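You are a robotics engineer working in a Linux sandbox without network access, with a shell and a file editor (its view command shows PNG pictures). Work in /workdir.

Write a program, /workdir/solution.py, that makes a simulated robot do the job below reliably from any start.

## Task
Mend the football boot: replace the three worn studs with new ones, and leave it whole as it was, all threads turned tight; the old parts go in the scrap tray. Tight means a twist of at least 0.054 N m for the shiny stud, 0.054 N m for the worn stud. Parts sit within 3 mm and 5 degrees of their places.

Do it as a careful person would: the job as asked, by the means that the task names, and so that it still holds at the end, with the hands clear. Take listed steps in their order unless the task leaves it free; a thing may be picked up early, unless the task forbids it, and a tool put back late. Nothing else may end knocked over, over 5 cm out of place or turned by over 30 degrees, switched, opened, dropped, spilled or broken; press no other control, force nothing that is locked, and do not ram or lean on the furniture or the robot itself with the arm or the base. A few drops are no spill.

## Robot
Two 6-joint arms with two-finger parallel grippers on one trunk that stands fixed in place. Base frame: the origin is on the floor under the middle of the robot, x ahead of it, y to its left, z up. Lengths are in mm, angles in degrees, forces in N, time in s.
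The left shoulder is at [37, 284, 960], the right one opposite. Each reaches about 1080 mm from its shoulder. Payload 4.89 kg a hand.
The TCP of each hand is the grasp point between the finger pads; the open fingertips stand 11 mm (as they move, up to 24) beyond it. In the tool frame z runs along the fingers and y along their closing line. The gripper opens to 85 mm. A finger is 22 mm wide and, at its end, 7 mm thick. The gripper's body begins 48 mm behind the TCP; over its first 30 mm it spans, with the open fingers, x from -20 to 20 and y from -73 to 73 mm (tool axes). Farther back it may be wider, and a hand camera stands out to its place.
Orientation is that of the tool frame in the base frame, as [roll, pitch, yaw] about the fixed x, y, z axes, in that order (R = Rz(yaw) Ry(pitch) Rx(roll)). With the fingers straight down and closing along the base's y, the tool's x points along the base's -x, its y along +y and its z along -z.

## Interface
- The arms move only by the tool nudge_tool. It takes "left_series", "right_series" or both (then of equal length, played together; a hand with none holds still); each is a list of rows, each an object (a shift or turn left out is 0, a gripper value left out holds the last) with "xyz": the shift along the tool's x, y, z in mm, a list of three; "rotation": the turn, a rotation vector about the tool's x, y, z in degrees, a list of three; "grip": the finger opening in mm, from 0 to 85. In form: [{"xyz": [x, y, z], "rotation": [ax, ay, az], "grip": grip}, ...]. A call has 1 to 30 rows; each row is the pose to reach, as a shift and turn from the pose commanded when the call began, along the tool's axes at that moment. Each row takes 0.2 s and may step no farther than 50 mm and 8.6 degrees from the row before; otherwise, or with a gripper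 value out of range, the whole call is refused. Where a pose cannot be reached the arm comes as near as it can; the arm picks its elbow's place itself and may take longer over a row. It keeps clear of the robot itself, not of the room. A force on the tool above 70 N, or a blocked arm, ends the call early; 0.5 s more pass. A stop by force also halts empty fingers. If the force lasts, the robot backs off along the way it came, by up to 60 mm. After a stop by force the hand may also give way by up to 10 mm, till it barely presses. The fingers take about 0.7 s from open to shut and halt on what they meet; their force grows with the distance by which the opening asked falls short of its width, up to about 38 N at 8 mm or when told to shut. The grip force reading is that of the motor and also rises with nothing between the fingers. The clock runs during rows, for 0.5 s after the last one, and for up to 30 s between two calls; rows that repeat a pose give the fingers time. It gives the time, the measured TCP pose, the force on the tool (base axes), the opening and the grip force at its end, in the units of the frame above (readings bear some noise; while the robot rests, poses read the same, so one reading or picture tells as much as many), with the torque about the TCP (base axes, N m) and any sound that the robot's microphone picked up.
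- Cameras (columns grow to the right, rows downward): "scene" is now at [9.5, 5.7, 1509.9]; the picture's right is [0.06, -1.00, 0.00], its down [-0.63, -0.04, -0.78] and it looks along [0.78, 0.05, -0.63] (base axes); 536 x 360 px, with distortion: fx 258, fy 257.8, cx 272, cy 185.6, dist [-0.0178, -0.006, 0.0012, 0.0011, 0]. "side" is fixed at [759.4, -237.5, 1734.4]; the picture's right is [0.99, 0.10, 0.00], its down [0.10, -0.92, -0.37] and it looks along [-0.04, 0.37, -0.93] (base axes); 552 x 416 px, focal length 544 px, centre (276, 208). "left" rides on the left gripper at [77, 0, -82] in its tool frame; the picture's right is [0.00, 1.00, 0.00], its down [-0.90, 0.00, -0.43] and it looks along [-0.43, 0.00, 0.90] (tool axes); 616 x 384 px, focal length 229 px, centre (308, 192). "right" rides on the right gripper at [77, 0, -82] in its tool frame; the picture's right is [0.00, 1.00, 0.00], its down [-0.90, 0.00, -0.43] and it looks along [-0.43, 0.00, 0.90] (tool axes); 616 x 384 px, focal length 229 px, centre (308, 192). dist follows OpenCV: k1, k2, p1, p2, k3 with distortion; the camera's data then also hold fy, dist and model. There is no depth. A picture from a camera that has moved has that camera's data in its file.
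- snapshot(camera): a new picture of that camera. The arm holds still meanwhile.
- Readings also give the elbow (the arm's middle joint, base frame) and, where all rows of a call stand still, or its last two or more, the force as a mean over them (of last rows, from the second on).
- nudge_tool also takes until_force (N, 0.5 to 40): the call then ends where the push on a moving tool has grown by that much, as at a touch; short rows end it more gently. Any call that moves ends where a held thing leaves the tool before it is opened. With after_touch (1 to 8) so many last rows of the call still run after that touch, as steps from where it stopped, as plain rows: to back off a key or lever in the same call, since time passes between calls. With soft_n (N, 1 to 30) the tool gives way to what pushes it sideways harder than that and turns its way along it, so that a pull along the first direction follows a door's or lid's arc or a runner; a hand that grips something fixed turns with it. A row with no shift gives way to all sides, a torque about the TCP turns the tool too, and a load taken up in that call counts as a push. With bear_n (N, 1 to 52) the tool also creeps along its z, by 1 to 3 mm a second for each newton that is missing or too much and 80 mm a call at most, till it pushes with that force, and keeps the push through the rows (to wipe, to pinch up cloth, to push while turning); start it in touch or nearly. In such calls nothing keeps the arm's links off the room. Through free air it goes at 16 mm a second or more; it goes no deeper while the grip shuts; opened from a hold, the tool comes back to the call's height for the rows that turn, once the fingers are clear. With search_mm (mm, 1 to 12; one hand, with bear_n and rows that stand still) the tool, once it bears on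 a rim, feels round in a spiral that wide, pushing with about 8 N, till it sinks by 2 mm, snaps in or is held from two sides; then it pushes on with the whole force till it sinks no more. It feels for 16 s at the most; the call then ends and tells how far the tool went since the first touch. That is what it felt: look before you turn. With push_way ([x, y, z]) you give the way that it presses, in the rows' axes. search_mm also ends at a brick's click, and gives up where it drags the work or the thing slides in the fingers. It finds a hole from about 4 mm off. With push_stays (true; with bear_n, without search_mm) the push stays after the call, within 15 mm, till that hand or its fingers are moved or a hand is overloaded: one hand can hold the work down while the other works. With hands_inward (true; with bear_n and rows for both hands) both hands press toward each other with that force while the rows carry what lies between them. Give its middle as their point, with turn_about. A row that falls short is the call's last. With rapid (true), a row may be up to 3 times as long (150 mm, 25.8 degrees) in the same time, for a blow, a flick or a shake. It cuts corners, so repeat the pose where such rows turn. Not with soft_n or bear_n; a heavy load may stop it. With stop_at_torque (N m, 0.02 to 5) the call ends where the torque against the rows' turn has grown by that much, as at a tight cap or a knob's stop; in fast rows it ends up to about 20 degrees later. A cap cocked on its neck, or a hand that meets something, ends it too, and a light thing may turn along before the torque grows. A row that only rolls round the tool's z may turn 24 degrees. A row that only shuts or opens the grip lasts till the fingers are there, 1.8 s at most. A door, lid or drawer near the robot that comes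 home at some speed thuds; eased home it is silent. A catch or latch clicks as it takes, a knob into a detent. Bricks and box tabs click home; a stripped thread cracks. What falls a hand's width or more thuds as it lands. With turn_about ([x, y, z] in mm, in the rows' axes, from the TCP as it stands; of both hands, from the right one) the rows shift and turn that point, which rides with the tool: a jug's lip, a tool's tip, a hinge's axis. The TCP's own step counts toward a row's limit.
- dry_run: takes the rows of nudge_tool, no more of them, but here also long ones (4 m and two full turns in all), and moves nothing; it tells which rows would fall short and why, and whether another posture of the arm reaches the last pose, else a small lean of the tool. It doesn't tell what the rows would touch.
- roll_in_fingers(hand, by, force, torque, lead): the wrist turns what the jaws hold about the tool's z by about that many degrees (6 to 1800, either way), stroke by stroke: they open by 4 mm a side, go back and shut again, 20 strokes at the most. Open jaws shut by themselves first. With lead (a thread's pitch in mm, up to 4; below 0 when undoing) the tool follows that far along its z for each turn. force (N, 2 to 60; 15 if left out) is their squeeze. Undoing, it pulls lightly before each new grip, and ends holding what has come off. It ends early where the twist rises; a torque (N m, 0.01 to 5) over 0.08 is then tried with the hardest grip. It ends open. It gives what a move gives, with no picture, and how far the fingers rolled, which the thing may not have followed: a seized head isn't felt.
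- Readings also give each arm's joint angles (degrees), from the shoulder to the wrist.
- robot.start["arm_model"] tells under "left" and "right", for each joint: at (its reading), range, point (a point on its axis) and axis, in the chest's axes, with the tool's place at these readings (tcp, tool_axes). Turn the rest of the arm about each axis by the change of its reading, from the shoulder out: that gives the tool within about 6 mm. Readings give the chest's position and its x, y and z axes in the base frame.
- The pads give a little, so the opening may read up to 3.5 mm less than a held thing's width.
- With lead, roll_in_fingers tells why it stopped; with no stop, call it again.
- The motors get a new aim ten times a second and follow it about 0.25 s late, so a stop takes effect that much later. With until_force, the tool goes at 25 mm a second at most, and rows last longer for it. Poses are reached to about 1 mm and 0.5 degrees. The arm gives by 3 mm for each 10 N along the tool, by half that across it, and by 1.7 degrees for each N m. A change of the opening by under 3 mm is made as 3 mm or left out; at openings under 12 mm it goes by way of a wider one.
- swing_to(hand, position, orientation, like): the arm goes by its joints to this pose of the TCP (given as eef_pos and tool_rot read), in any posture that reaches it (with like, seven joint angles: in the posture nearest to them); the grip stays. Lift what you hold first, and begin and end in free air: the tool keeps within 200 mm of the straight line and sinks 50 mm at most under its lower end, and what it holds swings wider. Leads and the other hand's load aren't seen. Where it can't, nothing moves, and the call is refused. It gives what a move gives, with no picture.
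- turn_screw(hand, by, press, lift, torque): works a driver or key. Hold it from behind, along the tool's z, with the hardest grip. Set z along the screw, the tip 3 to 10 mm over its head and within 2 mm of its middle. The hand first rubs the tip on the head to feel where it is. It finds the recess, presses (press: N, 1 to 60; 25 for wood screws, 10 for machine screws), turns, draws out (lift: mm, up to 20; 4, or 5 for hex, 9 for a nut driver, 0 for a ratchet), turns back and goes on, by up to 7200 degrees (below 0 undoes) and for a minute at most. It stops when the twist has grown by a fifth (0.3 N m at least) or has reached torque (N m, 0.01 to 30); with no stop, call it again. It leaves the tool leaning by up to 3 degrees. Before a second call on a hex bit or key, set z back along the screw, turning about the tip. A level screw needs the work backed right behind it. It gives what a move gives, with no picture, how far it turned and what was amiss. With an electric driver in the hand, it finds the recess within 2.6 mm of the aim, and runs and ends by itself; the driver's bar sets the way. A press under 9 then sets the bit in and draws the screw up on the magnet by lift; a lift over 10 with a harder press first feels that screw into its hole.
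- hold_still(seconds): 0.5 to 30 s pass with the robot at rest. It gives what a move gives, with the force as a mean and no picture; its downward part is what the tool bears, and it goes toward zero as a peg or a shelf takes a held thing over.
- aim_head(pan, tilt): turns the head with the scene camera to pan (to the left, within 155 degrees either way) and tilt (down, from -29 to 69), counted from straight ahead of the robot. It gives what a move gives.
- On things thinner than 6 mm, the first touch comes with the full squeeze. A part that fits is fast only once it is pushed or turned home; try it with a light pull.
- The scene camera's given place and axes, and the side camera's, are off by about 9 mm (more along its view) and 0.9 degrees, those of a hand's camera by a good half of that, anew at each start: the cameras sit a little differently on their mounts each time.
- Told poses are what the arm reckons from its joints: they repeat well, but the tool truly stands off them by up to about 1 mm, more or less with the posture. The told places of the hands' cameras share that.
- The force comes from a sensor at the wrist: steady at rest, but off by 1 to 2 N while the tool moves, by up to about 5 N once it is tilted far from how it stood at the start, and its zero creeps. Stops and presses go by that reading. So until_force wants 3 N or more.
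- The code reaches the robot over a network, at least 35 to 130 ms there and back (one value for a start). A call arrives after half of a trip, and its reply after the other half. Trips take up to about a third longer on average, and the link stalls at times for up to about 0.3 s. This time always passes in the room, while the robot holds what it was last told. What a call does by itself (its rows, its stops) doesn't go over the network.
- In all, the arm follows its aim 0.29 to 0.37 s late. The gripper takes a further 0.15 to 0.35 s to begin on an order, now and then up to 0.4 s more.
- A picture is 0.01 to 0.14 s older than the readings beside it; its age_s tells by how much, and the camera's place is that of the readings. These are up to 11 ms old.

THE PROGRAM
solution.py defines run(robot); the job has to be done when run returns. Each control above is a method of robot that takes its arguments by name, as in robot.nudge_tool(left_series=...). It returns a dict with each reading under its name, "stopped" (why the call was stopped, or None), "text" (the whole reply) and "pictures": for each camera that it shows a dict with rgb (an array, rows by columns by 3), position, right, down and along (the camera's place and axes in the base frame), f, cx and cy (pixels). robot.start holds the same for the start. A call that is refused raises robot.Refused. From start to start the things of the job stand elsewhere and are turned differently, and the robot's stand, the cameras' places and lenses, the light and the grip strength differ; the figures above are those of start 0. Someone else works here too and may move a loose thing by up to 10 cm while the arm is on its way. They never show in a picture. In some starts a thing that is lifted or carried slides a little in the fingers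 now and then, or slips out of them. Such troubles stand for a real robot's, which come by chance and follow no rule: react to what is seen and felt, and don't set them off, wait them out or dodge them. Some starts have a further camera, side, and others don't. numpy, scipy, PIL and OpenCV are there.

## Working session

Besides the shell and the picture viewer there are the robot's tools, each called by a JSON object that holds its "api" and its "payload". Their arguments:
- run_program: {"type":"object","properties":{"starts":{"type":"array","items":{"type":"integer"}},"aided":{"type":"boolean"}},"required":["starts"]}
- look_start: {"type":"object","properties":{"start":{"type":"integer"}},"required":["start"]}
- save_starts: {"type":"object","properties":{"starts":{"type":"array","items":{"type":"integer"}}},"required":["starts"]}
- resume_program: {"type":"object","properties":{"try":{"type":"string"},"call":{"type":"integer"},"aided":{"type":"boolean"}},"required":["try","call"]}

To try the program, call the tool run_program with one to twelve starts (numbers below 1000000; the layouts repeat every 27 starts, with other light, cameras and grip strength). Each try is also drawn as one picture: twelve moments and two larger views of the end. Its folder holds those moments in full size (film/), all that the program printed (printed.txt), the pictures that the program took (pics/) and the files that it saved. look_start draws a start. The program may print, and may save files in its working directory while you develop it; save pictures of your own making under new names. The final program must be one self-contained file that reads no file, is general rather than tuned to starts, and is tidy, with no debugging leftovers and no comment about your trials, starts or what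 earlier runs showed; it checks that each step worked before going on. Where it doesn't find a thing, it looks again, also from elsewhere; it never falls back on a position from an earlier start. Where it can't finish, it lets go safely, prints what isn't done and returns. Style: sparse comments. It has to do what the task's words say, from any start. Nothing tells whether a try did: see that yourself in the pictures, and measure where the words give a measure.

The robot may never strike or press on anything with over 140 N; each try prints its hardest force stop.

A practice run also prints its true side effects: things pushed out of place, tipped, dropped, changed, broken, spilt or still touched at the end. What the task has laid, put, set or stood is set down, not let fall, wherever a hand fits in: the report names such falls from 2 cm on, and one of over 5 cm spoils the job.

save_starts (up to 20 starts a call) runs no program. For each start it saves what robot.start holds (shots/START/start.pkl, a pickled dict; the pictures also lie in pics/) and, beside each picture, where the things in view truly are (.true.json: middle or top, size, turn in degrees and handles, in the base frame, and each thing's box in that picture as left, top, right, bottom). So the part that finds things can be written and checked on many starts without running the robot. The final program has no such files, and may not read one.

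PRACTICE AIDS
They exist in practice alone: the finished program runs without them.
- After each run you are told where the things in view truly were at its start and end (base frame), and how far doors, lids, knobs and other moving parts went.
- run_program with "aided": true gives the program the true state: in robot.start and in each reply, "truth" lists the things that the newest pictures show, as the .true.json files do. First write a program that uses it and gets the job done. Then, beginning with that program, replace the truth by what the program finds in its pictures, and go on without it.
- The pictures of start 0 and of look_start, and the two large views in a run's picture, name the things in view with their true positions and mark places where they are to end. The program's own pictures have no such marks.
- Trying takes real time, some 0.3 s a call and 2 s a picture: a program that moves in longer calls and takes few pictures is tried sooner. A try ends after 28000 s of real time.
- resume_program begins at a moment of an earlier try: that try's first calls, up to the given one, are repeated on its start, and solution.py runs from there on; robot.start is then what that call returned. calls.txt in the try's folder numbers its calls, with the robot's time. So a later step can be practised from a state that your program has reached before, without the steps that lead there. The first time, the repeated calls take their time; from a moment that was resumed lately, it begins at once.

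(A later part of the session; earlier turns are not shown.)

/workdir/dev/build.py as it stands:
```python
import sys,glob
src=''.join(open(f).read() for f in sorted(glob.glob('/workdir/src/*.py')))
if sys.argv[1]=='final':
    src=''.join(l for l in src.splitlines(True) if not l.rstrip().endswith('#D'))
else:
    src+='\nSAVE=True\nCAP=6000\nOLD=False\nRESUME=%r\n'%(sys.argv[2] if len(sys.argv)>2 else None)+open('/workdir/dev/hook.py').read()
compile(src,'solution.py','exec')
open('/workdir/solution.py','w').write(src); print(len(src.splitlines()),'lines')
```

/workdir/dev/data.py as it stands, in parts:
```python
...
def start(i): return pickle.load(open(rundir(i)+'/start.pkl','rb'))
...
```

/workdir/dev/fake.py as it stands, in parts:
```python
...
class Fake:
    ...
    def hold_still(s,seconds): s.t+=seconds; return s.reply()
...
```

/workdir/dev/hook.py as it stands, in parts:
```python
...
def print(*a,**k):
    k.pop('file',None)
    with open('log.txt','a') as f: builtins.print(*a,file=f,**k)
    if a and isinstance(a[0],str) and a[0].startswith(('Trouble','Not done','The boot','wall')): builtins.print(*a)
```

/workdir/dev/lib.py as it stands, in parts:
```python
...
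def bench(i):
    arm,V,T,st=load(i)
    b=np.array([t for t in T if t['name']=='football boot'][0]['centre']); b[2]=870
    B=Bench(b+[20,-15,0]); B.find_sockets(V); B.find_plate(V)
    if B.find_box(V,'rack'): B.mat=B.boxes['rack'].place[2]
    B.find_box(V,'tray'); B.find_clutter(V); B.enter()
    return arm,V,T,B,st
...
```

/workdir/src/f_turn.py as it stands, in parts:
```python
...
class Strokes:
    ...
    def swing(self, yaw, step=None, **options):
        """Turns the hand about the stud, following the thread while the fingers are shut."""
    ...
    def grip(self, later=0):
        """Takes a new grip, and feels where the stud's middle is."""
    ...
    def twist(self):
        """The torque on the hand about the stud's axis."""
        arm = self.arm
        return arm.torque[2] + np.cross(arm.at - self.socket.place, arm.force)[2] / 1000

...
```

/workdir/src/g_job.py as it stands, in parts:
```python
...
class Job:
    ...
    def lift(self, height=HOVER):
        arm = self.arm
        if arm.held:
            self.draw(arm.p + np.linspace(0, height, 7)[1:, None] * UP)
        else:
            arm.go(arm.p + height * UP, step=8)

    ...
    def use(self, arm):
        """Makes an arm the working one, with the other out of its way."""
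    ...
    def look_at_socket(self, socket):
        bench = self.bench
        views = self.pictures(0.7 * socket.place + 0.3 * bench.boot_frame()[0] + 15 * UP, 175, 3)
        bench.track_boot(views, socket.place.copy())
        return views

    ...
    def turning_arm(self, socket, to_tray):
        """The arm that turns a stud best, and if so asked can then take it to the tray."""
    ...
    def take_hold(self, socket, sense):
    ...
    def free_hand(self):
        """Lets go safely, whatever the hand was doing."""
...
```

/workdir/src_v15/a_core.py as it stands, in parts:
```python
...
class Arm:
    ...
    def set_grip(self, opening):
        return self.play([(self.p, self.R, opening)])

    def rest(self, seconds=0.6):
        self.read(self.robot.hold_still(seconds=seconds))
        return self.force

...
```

```bash
cd /workdir; grep -v "pull\|twist\|grip" runs/017_start113/log.txt | cut -c1-220
```

```text
== [0] t=0.0 glance
== [1] t=0.0 use
survey right 14 [  0.9   2.  -13.4   0.6   0.2   0.1] boss 901.1 mat 740.3 {'plate': array([796., -84.]), 'rack': array([ 819., -205.]), 'tray': array([819.,  54.])} [('w', 716.6, -105.8), ('w', 891.4, -113.4), ('w', 831
== [32] t=52.5 take_out [ 891. -113.]
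   track 6 1.00 [0.2 0.2] -0.1
strokes right [ 891.6 -113.2  901.1] sweep 168 lean 8 t 60.2
out at -14
set down True 0.2 [791.4  54.1 780.3]
== [146] t=342.5 take_out [832. -56.]
   track 5 0.94 [-0.4 -0. ] 0.1
strokes right [831.4 -56.1 901.1] sweep 336 lean 0 t 353.7
out at -273
set down True -2.2 [851.7  50.3 775.7]
== [214] t=502.7 take_out [ 717. -106.]
   track 3 0.87 [ 0.3 -0.3] -0.1
strokes right [ 716.8 -105.9  901.1] sweep 340 lean 0 t 512.1
out at -274
set down True -1.8 [819.   54.8 776.3]
== [282] t=659.4 supply [ 891. -114.]
   loose new table [ 852.7 -246.   748.6] t90 1.06; new table [ 781.  -244.1  748.8] t90 0.97; new table [ 794.4 -164.4  748.8] t90 0.95;
   loose new table [ 780.8 -244.5  749.5] t90 1.22;
pick [ 780.8 -244.5  749.5] merit 13.3 lean 3 open 33 short -0.3 True [ 0.1  0.4 -0.8]
   held 1.06 w24.1 [ 1.   7.1 17.4] [ 0.22 -0.97  0.14] moved [0.3 0.1 0.2] 9
Trouble: a stud slipped out of the fingers
== [315] t=744.7 use
   track 3 0.92 [0.2 0.4] 0.2
survey right 12 [  0.9   2.  -13.4   0.6   0.2   0.1] boss 901.1 mat 740.3 {'plate': array([797., -84.]), 'rack': array([ 818., -205.]), 'tray': array([818.,  54.])} [('e', 716.1, -105.9), ('e', 891.3, -113.4), ('e', 831
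== [340] t=783.0 look_for_lost
   loose new table [ 794.4 -164.4  749.2] t90 1.01; new table [ 681.7 -231.   749.6] t90 0.95; worn table [ 640.1 -287.3  749.7] t45 0.71; new table [ 719.7 -256.4  751.1] t91 0.66;
== [352] t=798.9 supply [ 891. -113.]
   loose new table [ 681.5 -231.4  749.2] t93 1.17;
pick [ 681.5 -231.4  749.2] merit 13.5 lean 1 open 33 short 0.1 True [-0.9  0.1  0.9]
Trouble: a stud slipped out of the fingers
== [371] t=862.9 use
   track 3 0.88 [-0.1  0.5] -0.2
survey right 14 [  0.9   2.  -13.4   0.6   0.2   0.1] boss 901.1 mat 740.3 {'plate': array([796., -83.]), 'rack': array([ 819., -205.]), 'tray': array([820.,  54.])} [('e', 716.0, -105.0), ('e', 891.1, -113.2), ('e', 831
== [400] t=899.9 look_for_lost
   loose new table [ 669.6 -238.9  749.2] t90 1.00; new table [ 794.1 -164.3  748.7] t90 0.93;
== [412] t=915.6 supply [831. -56.]
   loose new table [ 669.6 -239.1  749. ] t90 1.05;
   track 3 0.86 [ 0.1 -0.2] 0.1
   stud in: 0.10 True [ 3.5 -0.2 -3.2] flat -24
pick [ 669.6 -239.1  749. ] merit 2.7 lean 32 open 25 short 0.1 True [0.2 1.4 2.4]
Trouble: the fingers did not get round a stud
== [437] t=984.3 use
   track 3 0.87 [-0.3 -0.3] 0.1
survey right 14 [  0.9   2.  -13.4   0.6   0.2   0.1] boss 901.1 mat 740.3 {'plate': array([796., -84.]), 'rack': array([ 819., -205.]), 'tray': array([818.,  54.])} [('e', 715.9, -105.9), ('e', 891.1, -113.5), ('e', 831
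== [466] t=1027.0 supply [831. -56.]
   loose new table [ 653.2 -246.4  749.4] t108 1.10;
pick [ 653.2 -246.4  749.4] merit 13.4 lean 4 open 33 short -0.1 True [-0.2  0.8  1.1]
   held 1.35 w24.5 [ 0.7 -7.  16.2] [0.02 1.   0.08] moved [ 0.5 -0.4  0.4] 10
set down True 1.6 [ 676.6 -198.6  767. ]
== [488] t=1086.5 supply [831. -56.]
   loose new table [ 678.5 -198.   749.4] t90 1.01;
   track 3 0.85 [0.5 0.2] -0.2
   stud in: 0.17 False [-0.6  3.4 -3.7] flat 9
pick [ 678.5 -198.   749.4] merit 7.3 lean 60 open 29 short 0.2 True [-1.6  1.7 -1.2]
   held 0.73 w18.5 [-1.8  0.  26.3] [-0.5   0.   -0.87] moved [-0.8 -0.4 -0.6] 0
insert [0. 0. 0.] True [-0.5 -0.   0.9] sweep 80 lean 30 [-0.9  1.2 -1.1]
== [526] t=1165.0 drive_home [832. -56.]
   track 3 0.89 [-0.5  0. ] 0.1
   stud in: 1.09 True [0.4 0.1 0.7] flat 0
strokes right [831.7 -56.2 901.1] sweep 336 lean 0 t 1173.7
tight at 2163
== [587] t=1301.7 supply [ 716. -106.]
   loose new table [ 852.7 -246.2  748.8] t90 1.00; worn rack [ 873.3 -223.4  767.5] t102 0.65;
pick [ 852.7 -246.2  748.8] merit 11.7 lean 1 open 33 short -0.0 True [-0.8  1.8  0.2]
   held 0.99 w19.9 [10.7  1.2 17.1] [-0.96 -0.25  0.11] moved [ 0.6 -2.3 -0.3] 22
set down True 1.0 [ 675.9 -198.3  768.3]
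== [610] t=1369.0 supply [ 716. -106.]
   loose new table [ 678.5 -200.   749.6] t90 1.02;
   track 4 0.75 [-0.1 -0.1] -0.2
   stud in: 0.13 True [ 4.   1.2 -0.2] flat 5
pick [ 678.5 -200.   749.6] merit 7.4 lean 60 open 29 short 0.3 True [-1.9  1.9 -0.4]
   held 0.83 w18.5 [-0.7 -0.  27.3] [-0.5  -0.   -0.87] moved [-0.  1. -0.] 0
insert [0. 0. 0.] True [ 0.2 -0.4  0.6] sweep 80 lean 30 [-0.8  1.8  0.3]
== [644] t=1437.7 drive_home [ 716. -106.]
   track 4 0.78 [-0.   0.2] -0.0
   stud in: 1.04 True [1.2 0.1 0.2] flat 4
strokes right [ 717.  -105.3  901.1] sweep 340 lean 0 t 1445.0
tight at 2165
== [702] t=1569.7 supply [ 891. -114.]
   loose new table [ 794.2 -164.2  749.1] t90 1.19;
pick [ 794.2 -164.2  749.1] merit 9.2 lean 15 open 33 short 0.1 True [-1.3  2.1 -0.2]
   held 1.10 w19.9 [-2.3 -1.2 21.5] [ 0.91  0.25 -0.34] moved [0.9 0.  0.6] 6
set down True 0.4 [ 686.  -187.7  768.4]
== [724] t=1624.4 supply [ 891. -114.]
   loose new table [ 689.7 -186.1  748.7] t94 1.09;
   track 4 0.80 [ 1.2 -0. ] 0.1
   stud in: 0.22 True [-3.2  0.4 -3.2] flat 26
pick [ 689.7 -186.1  748.7] merit 6.2 lean 60 open 29 short 0.0 True [-2.7  2.  -1.3]
   held 0.68 w18.5 [-0.6  0.  27.5] [-0.55 -0.   -0.83] moved [-0.1  0.7 -0. ] 0
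insert [0. 0. 0.] True [-0.2  0.7  0.3] sweep 80 lean 34 [-4.8  4.3 -1.2]
== [758] t=1696.0 drive_home [ 892. -114.]
   track 5 0.85 [-0.5  0.1] -0.0
   stud in: 0.99 True [-0.3  0.4  0.3] flat -6
strokes right [ 891.3 -113.4  901.1] sweep 168 lean 8 t 1703.8
tight at 2158
== [866] t=1964.5 _insp
   track 5 0.72 [-0.1 -0.2] -0.0
   stud in: 1.04 True [ 0.8  0.2 -0.1] flat -1
   track 5 0.83 [0.6 0. ] -0.4
   stud in: 1.06 True [0.2 0.4 0.2] flat 2
   track 6 0.81 [-1.   0.2] 0.5
   stud in: 0.99 True [ 0.3 -0.2  0.2] flat 4
   track 6 0.81 [-0.1 -0.1] 0.3
survey left 12 [-4.8 -6.5  0.3  0.1 -0.6 -0.1] boss 901.1 mat 740.3 {'plate': array([797., -84.]), 'rack': array([ 819., -205.]), 'tray': array([820.,  54.])} [('s', 716.5, -106.3), ('s', 891.0, -112.8), ('s', 831.2, -56
   loose worn tray [789.8  56.9 754.1] t39 1.06; worn tray [819.8  55.3 755.3] t0 0.99; worn tray [852.1  49.5 754.2] t37 0.88;
The boot is mended.
wall 2347 cpu 200 sim 2071.6
```

```bash
cd /workdir; sed -n 575,592p runs/017_start136/calls.txt | cut -c1-400; sed -n 616,632p runs/017_start136/calls.txt | cut -c1-300; grep -n "70\b\|force" runs/017_start136/calls.txt | grep -v "until_force" | cut -c1-200 | head -20
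```

```text
575 1291.6 s nudge_tool
576 1298.3 s nudge_tool
577 1301.2 s nudge_tool
578 1302.1 s nudge_tool
579 1303.0 s nudge_tool
580 1303.9 s nudge_tool
581 1308.5 s nudge_tool
582 1309.4 s nudge_tool
583 1310.6 s nudge_tool
584 1312.5 s nudge_tool
585 1314.0 s nudge_tool
586 1315.1 s hold_still
587 1316.6 s nudge_tool
588 1319.7 s nudge_tool
589 1319.8 s snapshot
590 1321.9 s nudge_tool
591 1322.0 s snapshot
592 1325.7 s nudge_tool
616 1358.2 s nudge_tool
617 1366.8 s nudge_tool
618 1368.7 s nudge_tool
619 1368.8 s snapshot
620 1372.8 s nudge_tool
621 1372.8 s snapshot
622 1375.2 s nudge_tool
623 1375.3 s snapshot
624 1381.0 s nudge_tool
625 1387.8 s nudge_tool
626 1390.7 s nudge_tool
627 1391.5 s nudge_tool
628 1392.5 s nudge_tool
629 1393.3 s nudge_tool
630 1398.5 s nudge_tool
631 1399.4 s nudge_tool
632 1400.8 s nudge_tool
47:47 70.9 s nudge_tool
70:70 130.8 s nudge_tool
123:123 270.4 s nudge_tool
170:170 359.5 s nudge_tool
174:174 370.1 s nudge_tool
220:220 470.0 s snapshot
265:265 570.3 s nudge_tool
270:270 579.6 s nudge_tool
303:303 670.8 s nudge_tool
347:347 770.1 s nudge_tool
370:370 803.2 s nudge_tool
397:397 870.5 s nudge_tool
470:470 1063.1 s snapshot
524:524 1170.4 s nudge_tool
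566:566 1270.2 s hold_still
570:570 1277.4 s snapshot
662:662 1470.1 s nudge_tool
670:670 1484.2 s nudge_tool
715:715 1570.3 s nudge_tool
```

View /workdir/runs/017_start136/film.png

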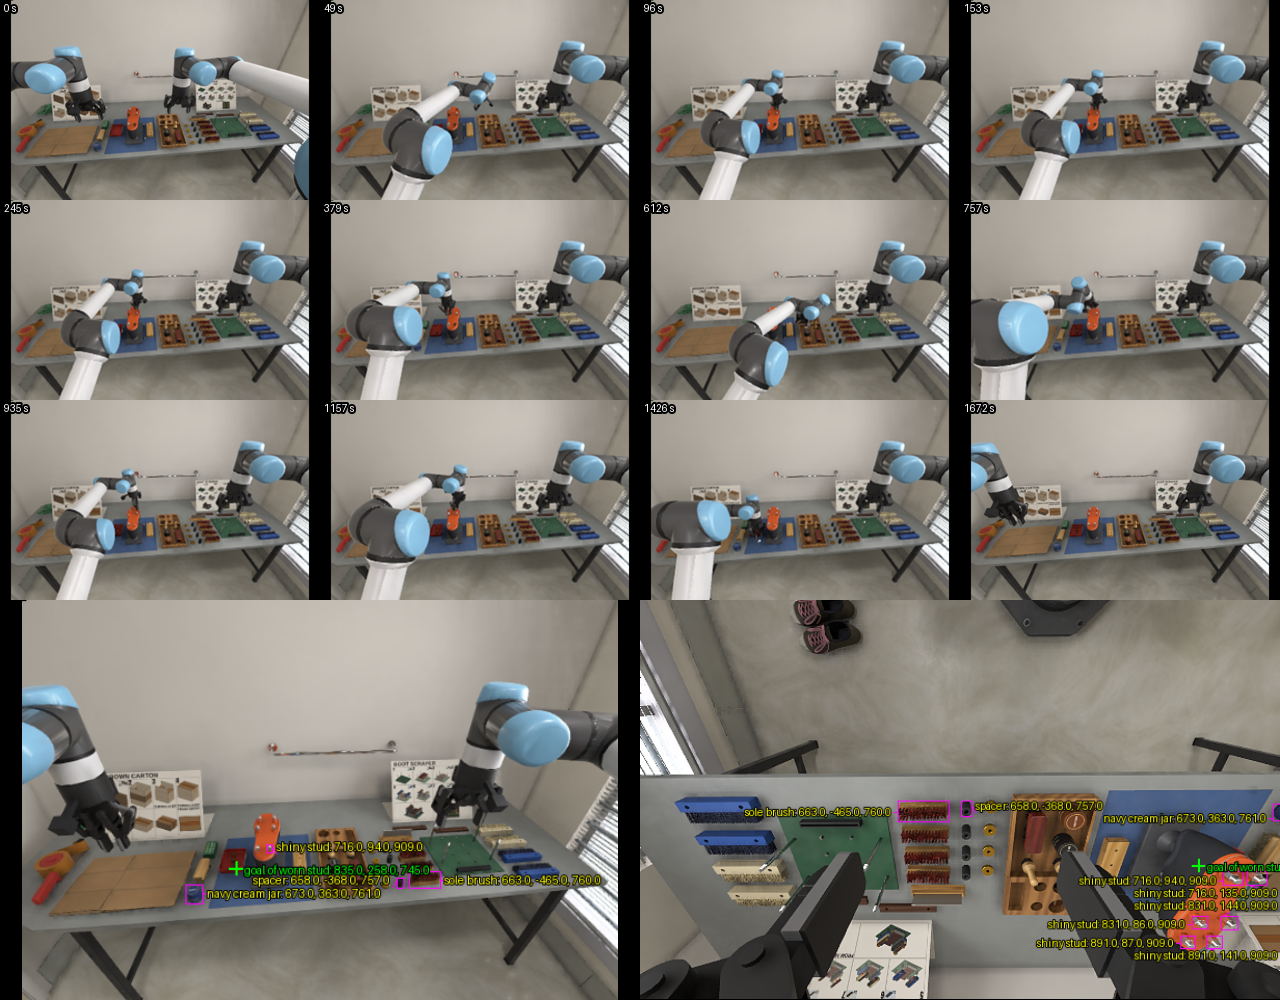

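```bash
cd /workdir; cat > solution.py <<'EOF'
def run(robot):
    print(robot.start["text"][:1500])
    robot.snapshot(camera="left")
    print(robot.hold_still(seconds=0.5)["text"][:700])
EOF
```

```text
(no output)
```

{"api": "resume_program", "payload": {"try": "017_start136", "call": 583, "aided": true}}

```text
start 136: the program ran to its end; ended at 1312 s after 2 calls; force stops 1, the hardest at 70 N; side effects: stud3 is still touched; picture: runs/018_start136/film.png
truly, at the start (base frame, mm): shiny stud middle [903.0, -16.0, 749.0], turned 97.0 degrees; shiny stud middle [716.0, 135.0, 909.0], turned 0.0 degrees; shiny stud middle [831.0, 86.0, 909.0], turned 0.0 degrees; shiny stud middle [884.0, 44.0, 749.0], turned 79.0 degrees; shiny stud middle [732.0, 36.0, 749.0], turned 125.0 degrees; shiny stud middle [891.0, 141.0, 909.0], turned 0.0 degrees; worn stud middle [716.0, 94.0, 906.0], turned 0.0 degrees; worn stud middle [831.0, 144.0, 906.0], turned 0.0 degrees; worn stud middle [891.0, 87.0, 906.0], turned 0.0 degrees; scrap tray top [835.0, 258.0, 745.0], turned 0.0 degrees; brown cream jar middle [674.0, -136.0, 769.0], turned 0.0 degrees; shine brush middle [712.0, -213.0, 768.0], turned 0.0 degrees; black cream jar middle [752.0, -136.0, 769.0], turned 0.0 degrees; thumb nut middle [658.0, -312.0, 747.0], turned -90.0 degrees; navy cream jar middle [673.0, 363.0, 761.0], turned -90.0 degrees; spacer middle [658.0, -368.0, 757.0], turned -90.0 degrees
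truly, at the end (base frame, mm): shiny stud middle [831.0, 144.0, 909.0], turned 175.0 degrees; shiny stud middle [716.0, 135.0, 909.0], turned 0.0 degrees; shiny stud middle [831.0, 86.0, 909.0], turned 0.0 degrees; shiny stud middle [885.0, 45.0, 749.0], turned 94.0 degrees; shiny stud middle [891.0, 87.0, 909.0], turned 45.0 degrees; shiny stud middle [891.0, 141.0, 909.0], turned 0.0 degrees; worn stud middle [834.0, 259.0, 754.0], turned 90.0 degrees; worn stud middle [865.0, 258.0, 754.0], turned 90.0 degrees; worn stud middle [804.0, 253.0, 753.0], turned -25.0 degrees; scrap tray top [835.0, 258.0, 745.0], turned 0.0 degrees; stud rack middle [818.0, -5.0, 751.0], turned 0.0 degrees; football boot middle [818.0, 115.0, 822.0], turned 0.0 degrees; dauber brush middle [818.0, -133.0, 787.0], turned -90.0 degrees; shine caddy middle [810.0, -173.0, 754.0], turned 0.0 degrees; black cream jar middle [752.0, -136.0, 769.0], turned 0.0 degrees; scrap tray middle [835.0, 258.0, 754.0], turned 0.0 degrees
truly, parts that move: brown carton right top flap turns from 90 (shut) to 0 (open) degrees: -0 at the start, -0 to -0 on the way, -0 at the end; brown carton right wall turns from 90 (shut) to 0 (open) degrees: 2 at the start, 2 to 2 on the way, 2 at the end; brown carton right bottom flap turns from 90 (shut) to 0 (open) degrees: -0 at the start, -0 to -0 on the way, -0 at the end
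time: 1310.6
left_eef_pos: [878.9, 31.3, 775.9]
left_tool_rot: [-169.3, 18.1, -87.2]
left_contact_force: [-1.9, -2.1, 2.4]
left_mean force: [-1.77, -1.1, 1.1]
left_wrist_torque: [0.28, -0.01, 0.06]
left_width: 9.4
left_finger_force: 33.0
left_joint angles: [22.4, 75.1, 0.0, 25.5, 102.9, 110.8, 113.0]
left_elbow: [437.0, 256.8, 1068.9]
right_eef_pos: [479.7, -378.1, 1160.0]
right_tool_rot: [-180.0, 0.0, -180.0]
right_contact_force: [-0.1, 0.3, 0.6]
right_mean force: [-0.31, 0.15, 0.5]
right_wrist_torque: [-0.05, -0.01, -0.01]
right_width: 85.0
right_finger_force: 0.2
right_joint angles: [-12.8, -12.4, 0.0, 98.4, 86.1, 90.0, -12.8]
right_elbow: [-27.1, -392.9, 1374.9]
left joints allow a turn about the tool's z of: [280.0, -60.0]
chest position: [-0.0, -0.1, 960.1]
chest axes: [[1.0, 0.0, 0.0002], [0.0, 1.0, 0.0], [-0.0002, 0.0, 1.0]]
head pan, tilt: [-6.2, 31.6]
stops so far: 1, the hardest at 70 N
stopped in row 1 (left hand): the force on the tool passed its limit at 70 N (the readings are from after the stop); the commanded pose is now the measured one
time: 1311.8
left_eef_pos: [879.2, 31.5, 775.9]
left_tool_rot: [-169.2, 18.2, -87.2]
left_contact_force: [-1.3, -1.0, 2.4]
left_mean force: [-1.53, -1.43, 2.23]
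left_wrist_torque: [0.19, -0.03, 0.04]
left_width: 9.4
left_finger_force: 33.0
left_joint angles: [22.4, 75.1, 0.0, 25.6, 103.0, 110.9, 113.0]
left_elbow: [436.8, 256.8, 1070.0]
right_eef_pos: [479.7, -378.1, 1160.0]
right_tool_rot: [-180.0, 0.0, -180.0]
right_contact_force: [0.0, 0.5, 0.2]
right_mean force: [-0.17, 0.27, 0.66]
right_wrist_torque: [-0.07, 0.0, -0.01]
right_width: 85.0
right_finger_force: 0.1
right_joint angles: [-12.8, -12.4, 0.0, 98.4, 86.1, 90.0, -12.8]
right_elbow: [-27.1, -392.9, 1374.9]
chest position: [-0.0, -0
```

```bash
cd /workdir; ls runs/018_start136/pics | tail -5; python -c "
import cv2,glob
f=sorted(glob.glob('runs/018_start136/pics/*left*.png'))
print(f[-3:])
im=cv2.imread(f[-1]); cv2.imwrite('v/m.png',cv2.resize(im[130:330,180:440],None,fx=4,fy=4,interpolation=cv2.INTER_CUBIC))"
```

```text
647_left.json
647_left.png
['runs/018_start136/pics/647_left.png']
```

View /workdir/v/m.png

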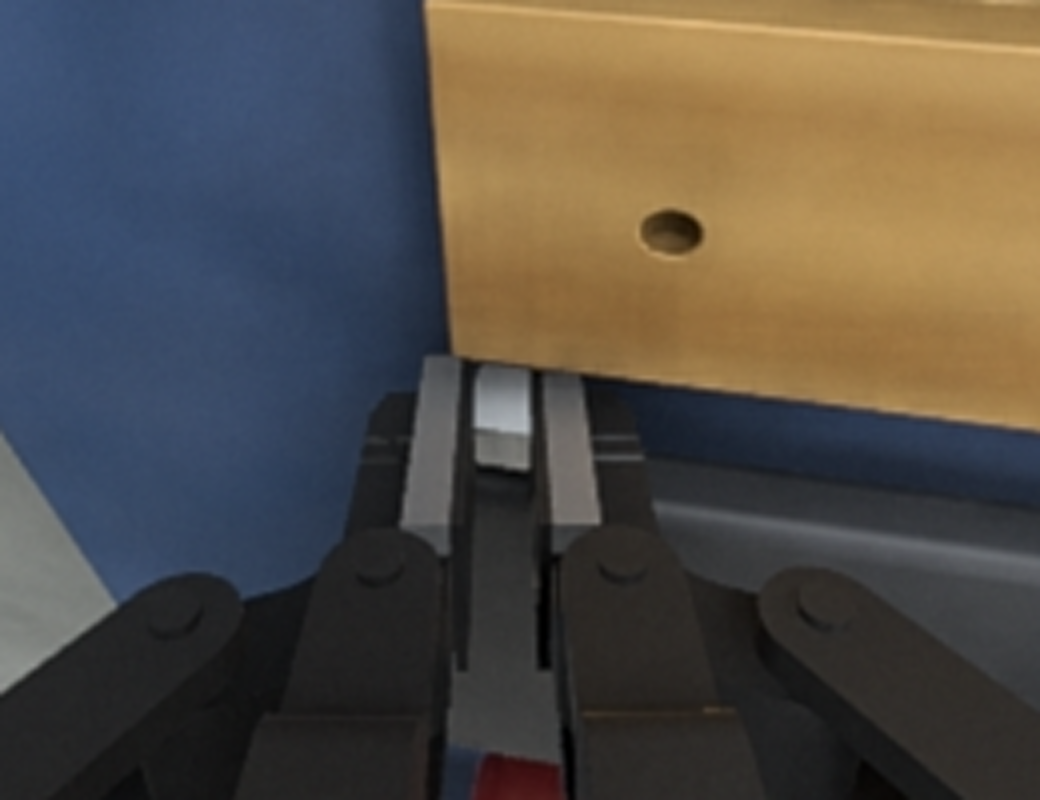

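```bash
cd /workdir; grep -h "crack\|thud\|click\|heard" runs/017_start*/log.txt | sort | cut -c1-160 | head; ls runs/017_start126 | grep state; grep "^==" runs/017_start126/log.txt | tail -2
python dev/build.py dev /workdir/runs/017_start126/$(ls runs/017_start126 | grep state | sort -t_ -k2 -n | tail -1)
cat >> solution.py <<'EOF'
def _brk(job):
    job.inspected=True
    for s in job.bench.sockets:
        try:
            job.use(job.turning_arm(s,False)); job.look_at_socket(s); st=job.take_hold(s,1); st.grip(); out=[]
            for k in range(16):
                st.swing(st.yaw+1.0); job.arm.rest(0.5); out.append(round(float(st.twist()-st.idle),2))
            builtins.print('new' if s.mended else 'old',s.place.round(),out); job.arm.set_grip(26); job.lift()
        except Trouble as t: builtins.print('old',t); job.free_hand()
Job.inspect=_brk
EOF
```

```text
state_1.z
state_152.z
state_220.z
state_288.z
state_32.z
state_320.z
state_356.z
state_459.z
state_482.z
state_519.z
state_577.z
state_601.z
state_636.z
state_691.z
== [636] t=1404.6 drive_home [715.  94.]
== [691] t=1524.7 _insp
1968 lines
```

{"api": "resume_program", "payload": {"try": "017_start126", "call": 691, "aided": true}}

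```text
start 126: the program ran to its end; ended at 1915 s after 315 calls; force stops 0; side effects: none; picture: runs/019_start126/film.png
truly, at the start (base frame, mm): shiny stud middle [785.0, -43.0, 749.0], turned 7.0 degrees; shiny stud middle [716.0, 135.0, 909.0], turned 0.0 degrees; shiny stud middle [831.0, 86.0, 909.0], turned 0.0 degrees; shiny stud middle [903.0, -2.0, 749.0], turned 6.0 degrees; shiny stud middle [751.0, 33.0, 749.0], turned 87.0 degrees; shiny stud middle [891.0, 141.0, 909.0], turned 0.0 degrees; worn stud middle [716.0, 94.0, 906.0], turned 0.0 degrees; worn stud middle [831.0, 144.0, 906.0], turned 0.0 degrees; worn stud middle [891.0, 87.0, 906.0], turned 0.0 degrees; scrap tray top [818.0, 255.0, 745.0], turned 0.0 degrees; navy cream jar middle [673.0, 363.0, 761.0], turned -90.0 degrees; suede brush middle [783.0, 363.0, 760.0], turned -2.0 degrees; football boot middle [818.0, 115.0, 822.0], turned 0.0 degrees; brown carton right bottom flap middle [683.0, 505.0, 745.0], turned to -0.0 degrees (shut 90.0, open 0.0); scrap tray middle [818.0, 255.0, 754.0], turned 0.0 degrees; brown carton back bottom flap middle [679.0, 540.0, 752.0], turned to 0.0 degrees (shut 90.0, open 0.0)
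truly, at the end (base frame, mm): shiny stud middle [831.0, 144.0, 909.0], turned -177.0 degrees; shiny stud middle [716.0, 135.0, 909.0], turned 14.0 degrees; shiny stud middle [831.0, 86.0, 909.0], turned 17.0 degrees; shiny stud middle [716.0, 94.0, 909.0], turned -101.0 degrees; shiny stud middle [891.0, 87.0, 909.0], turned -178.0 degrees; shiny stud middle [891.0, 141.0, 909.0], turned 17.0 degrees; worn stud middle [818.0, 254.0, 754.0], turned 90.0 degrees; worn stud middle [849.0, 254.0, 754.0], turned 90.0 degrees; worn stud middle [787.0, 250.0, 753.0], turned 44.0 degrees; scrap tray top [818.0, 255.0, 745.0], turned 0.0 degrees; football boot middle [818.0, 115.0, 822.0], turned 0.0 degrees; scrap tray middle [818.0, 255.0, 754.0], turned 0.0 degrees; stud rack middle [818.0, -5.0, 751.0], turned 0.0 degrees; lace box middle [910.0, 363.0, 753.0], turned 2.0 degrees; suede brush middle [783.0, 363.0, 760.0], turned -2.0 degrees; dauber brush middle [818.0, -133.0, 787.0], turned -90.0 degrees
truly, parts that move: brown carton right bottom flap turns from 90 (shut) to 0 (open) degrees: -0 at the start, -0 to -0 on the way, -0 at the end; brown carton back bottom flap turns from 90 (shut) to 0 (open) degrees: 0 at the start, 0 to 0 on the way, 0 at the end; brown carton right top flap turns from 90 (shut) to 0 (open) degrees: -0 at the start, -0 to -0 on the way, -0 at the end; brown carton right wall turns from 90 (shut) to 0 (open) degrees: 2 at the start, 2 to 2 on the way, 2 at the end
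new [831. 142. 901.] [0.07, -0.03, -0.06, -0.09, -0.07, -0.08, -0.02, -0.09, -0.12, -0.1, -0.09, -0.07, -0.1, -0.06, -0.09, -0.08]
new [716.  94. 901.] [0.05, -0.04, -0.05, -0.06, -0.07, -0.08, -0.09, -0.08, -0.09, -0.08, -0.05, -0.07, -0.08, -0.09, -0.07, -0.07]
new [890.  85. 901.] [0.01, -0.05, -0.06, -0.08, -0.05, -0.04, -0.03, -0.08, -0.1, -0.06, -0.07, -0.08, -0.06, -0.06, -0.07, -0.07]
old [830.  84. 901.] [-0.09, -0.11, -0.11, -0.09, -0.1, -0.1, -0.11, -0.1, -0.11, -0.09, -0.11, -0.08, -0.06, -0.09, -0.06, -0.07]
old [715. 134. 901.] [-0.02, -0.08, -0.05, -0.1, -0.09, -0.09, -0.1, -0.07, -0.07, -0.06, -0.07, -0.08, -0.07, -0.08, -0.07, -0.08]
old [890. 139. 901.] [-0.11, -0.1, -0.09, -0.09, -0.08, -0.09, -0.09, -0.08, -0.09, -0.1, -0.08, -0.08, -0.08, -0.06, -0.06, -0.04]
wall 398 cpu 5 sim 1915.0
```

```bash
cd /workdir; python dev/build.py dev
```

```text
1968 lines
```

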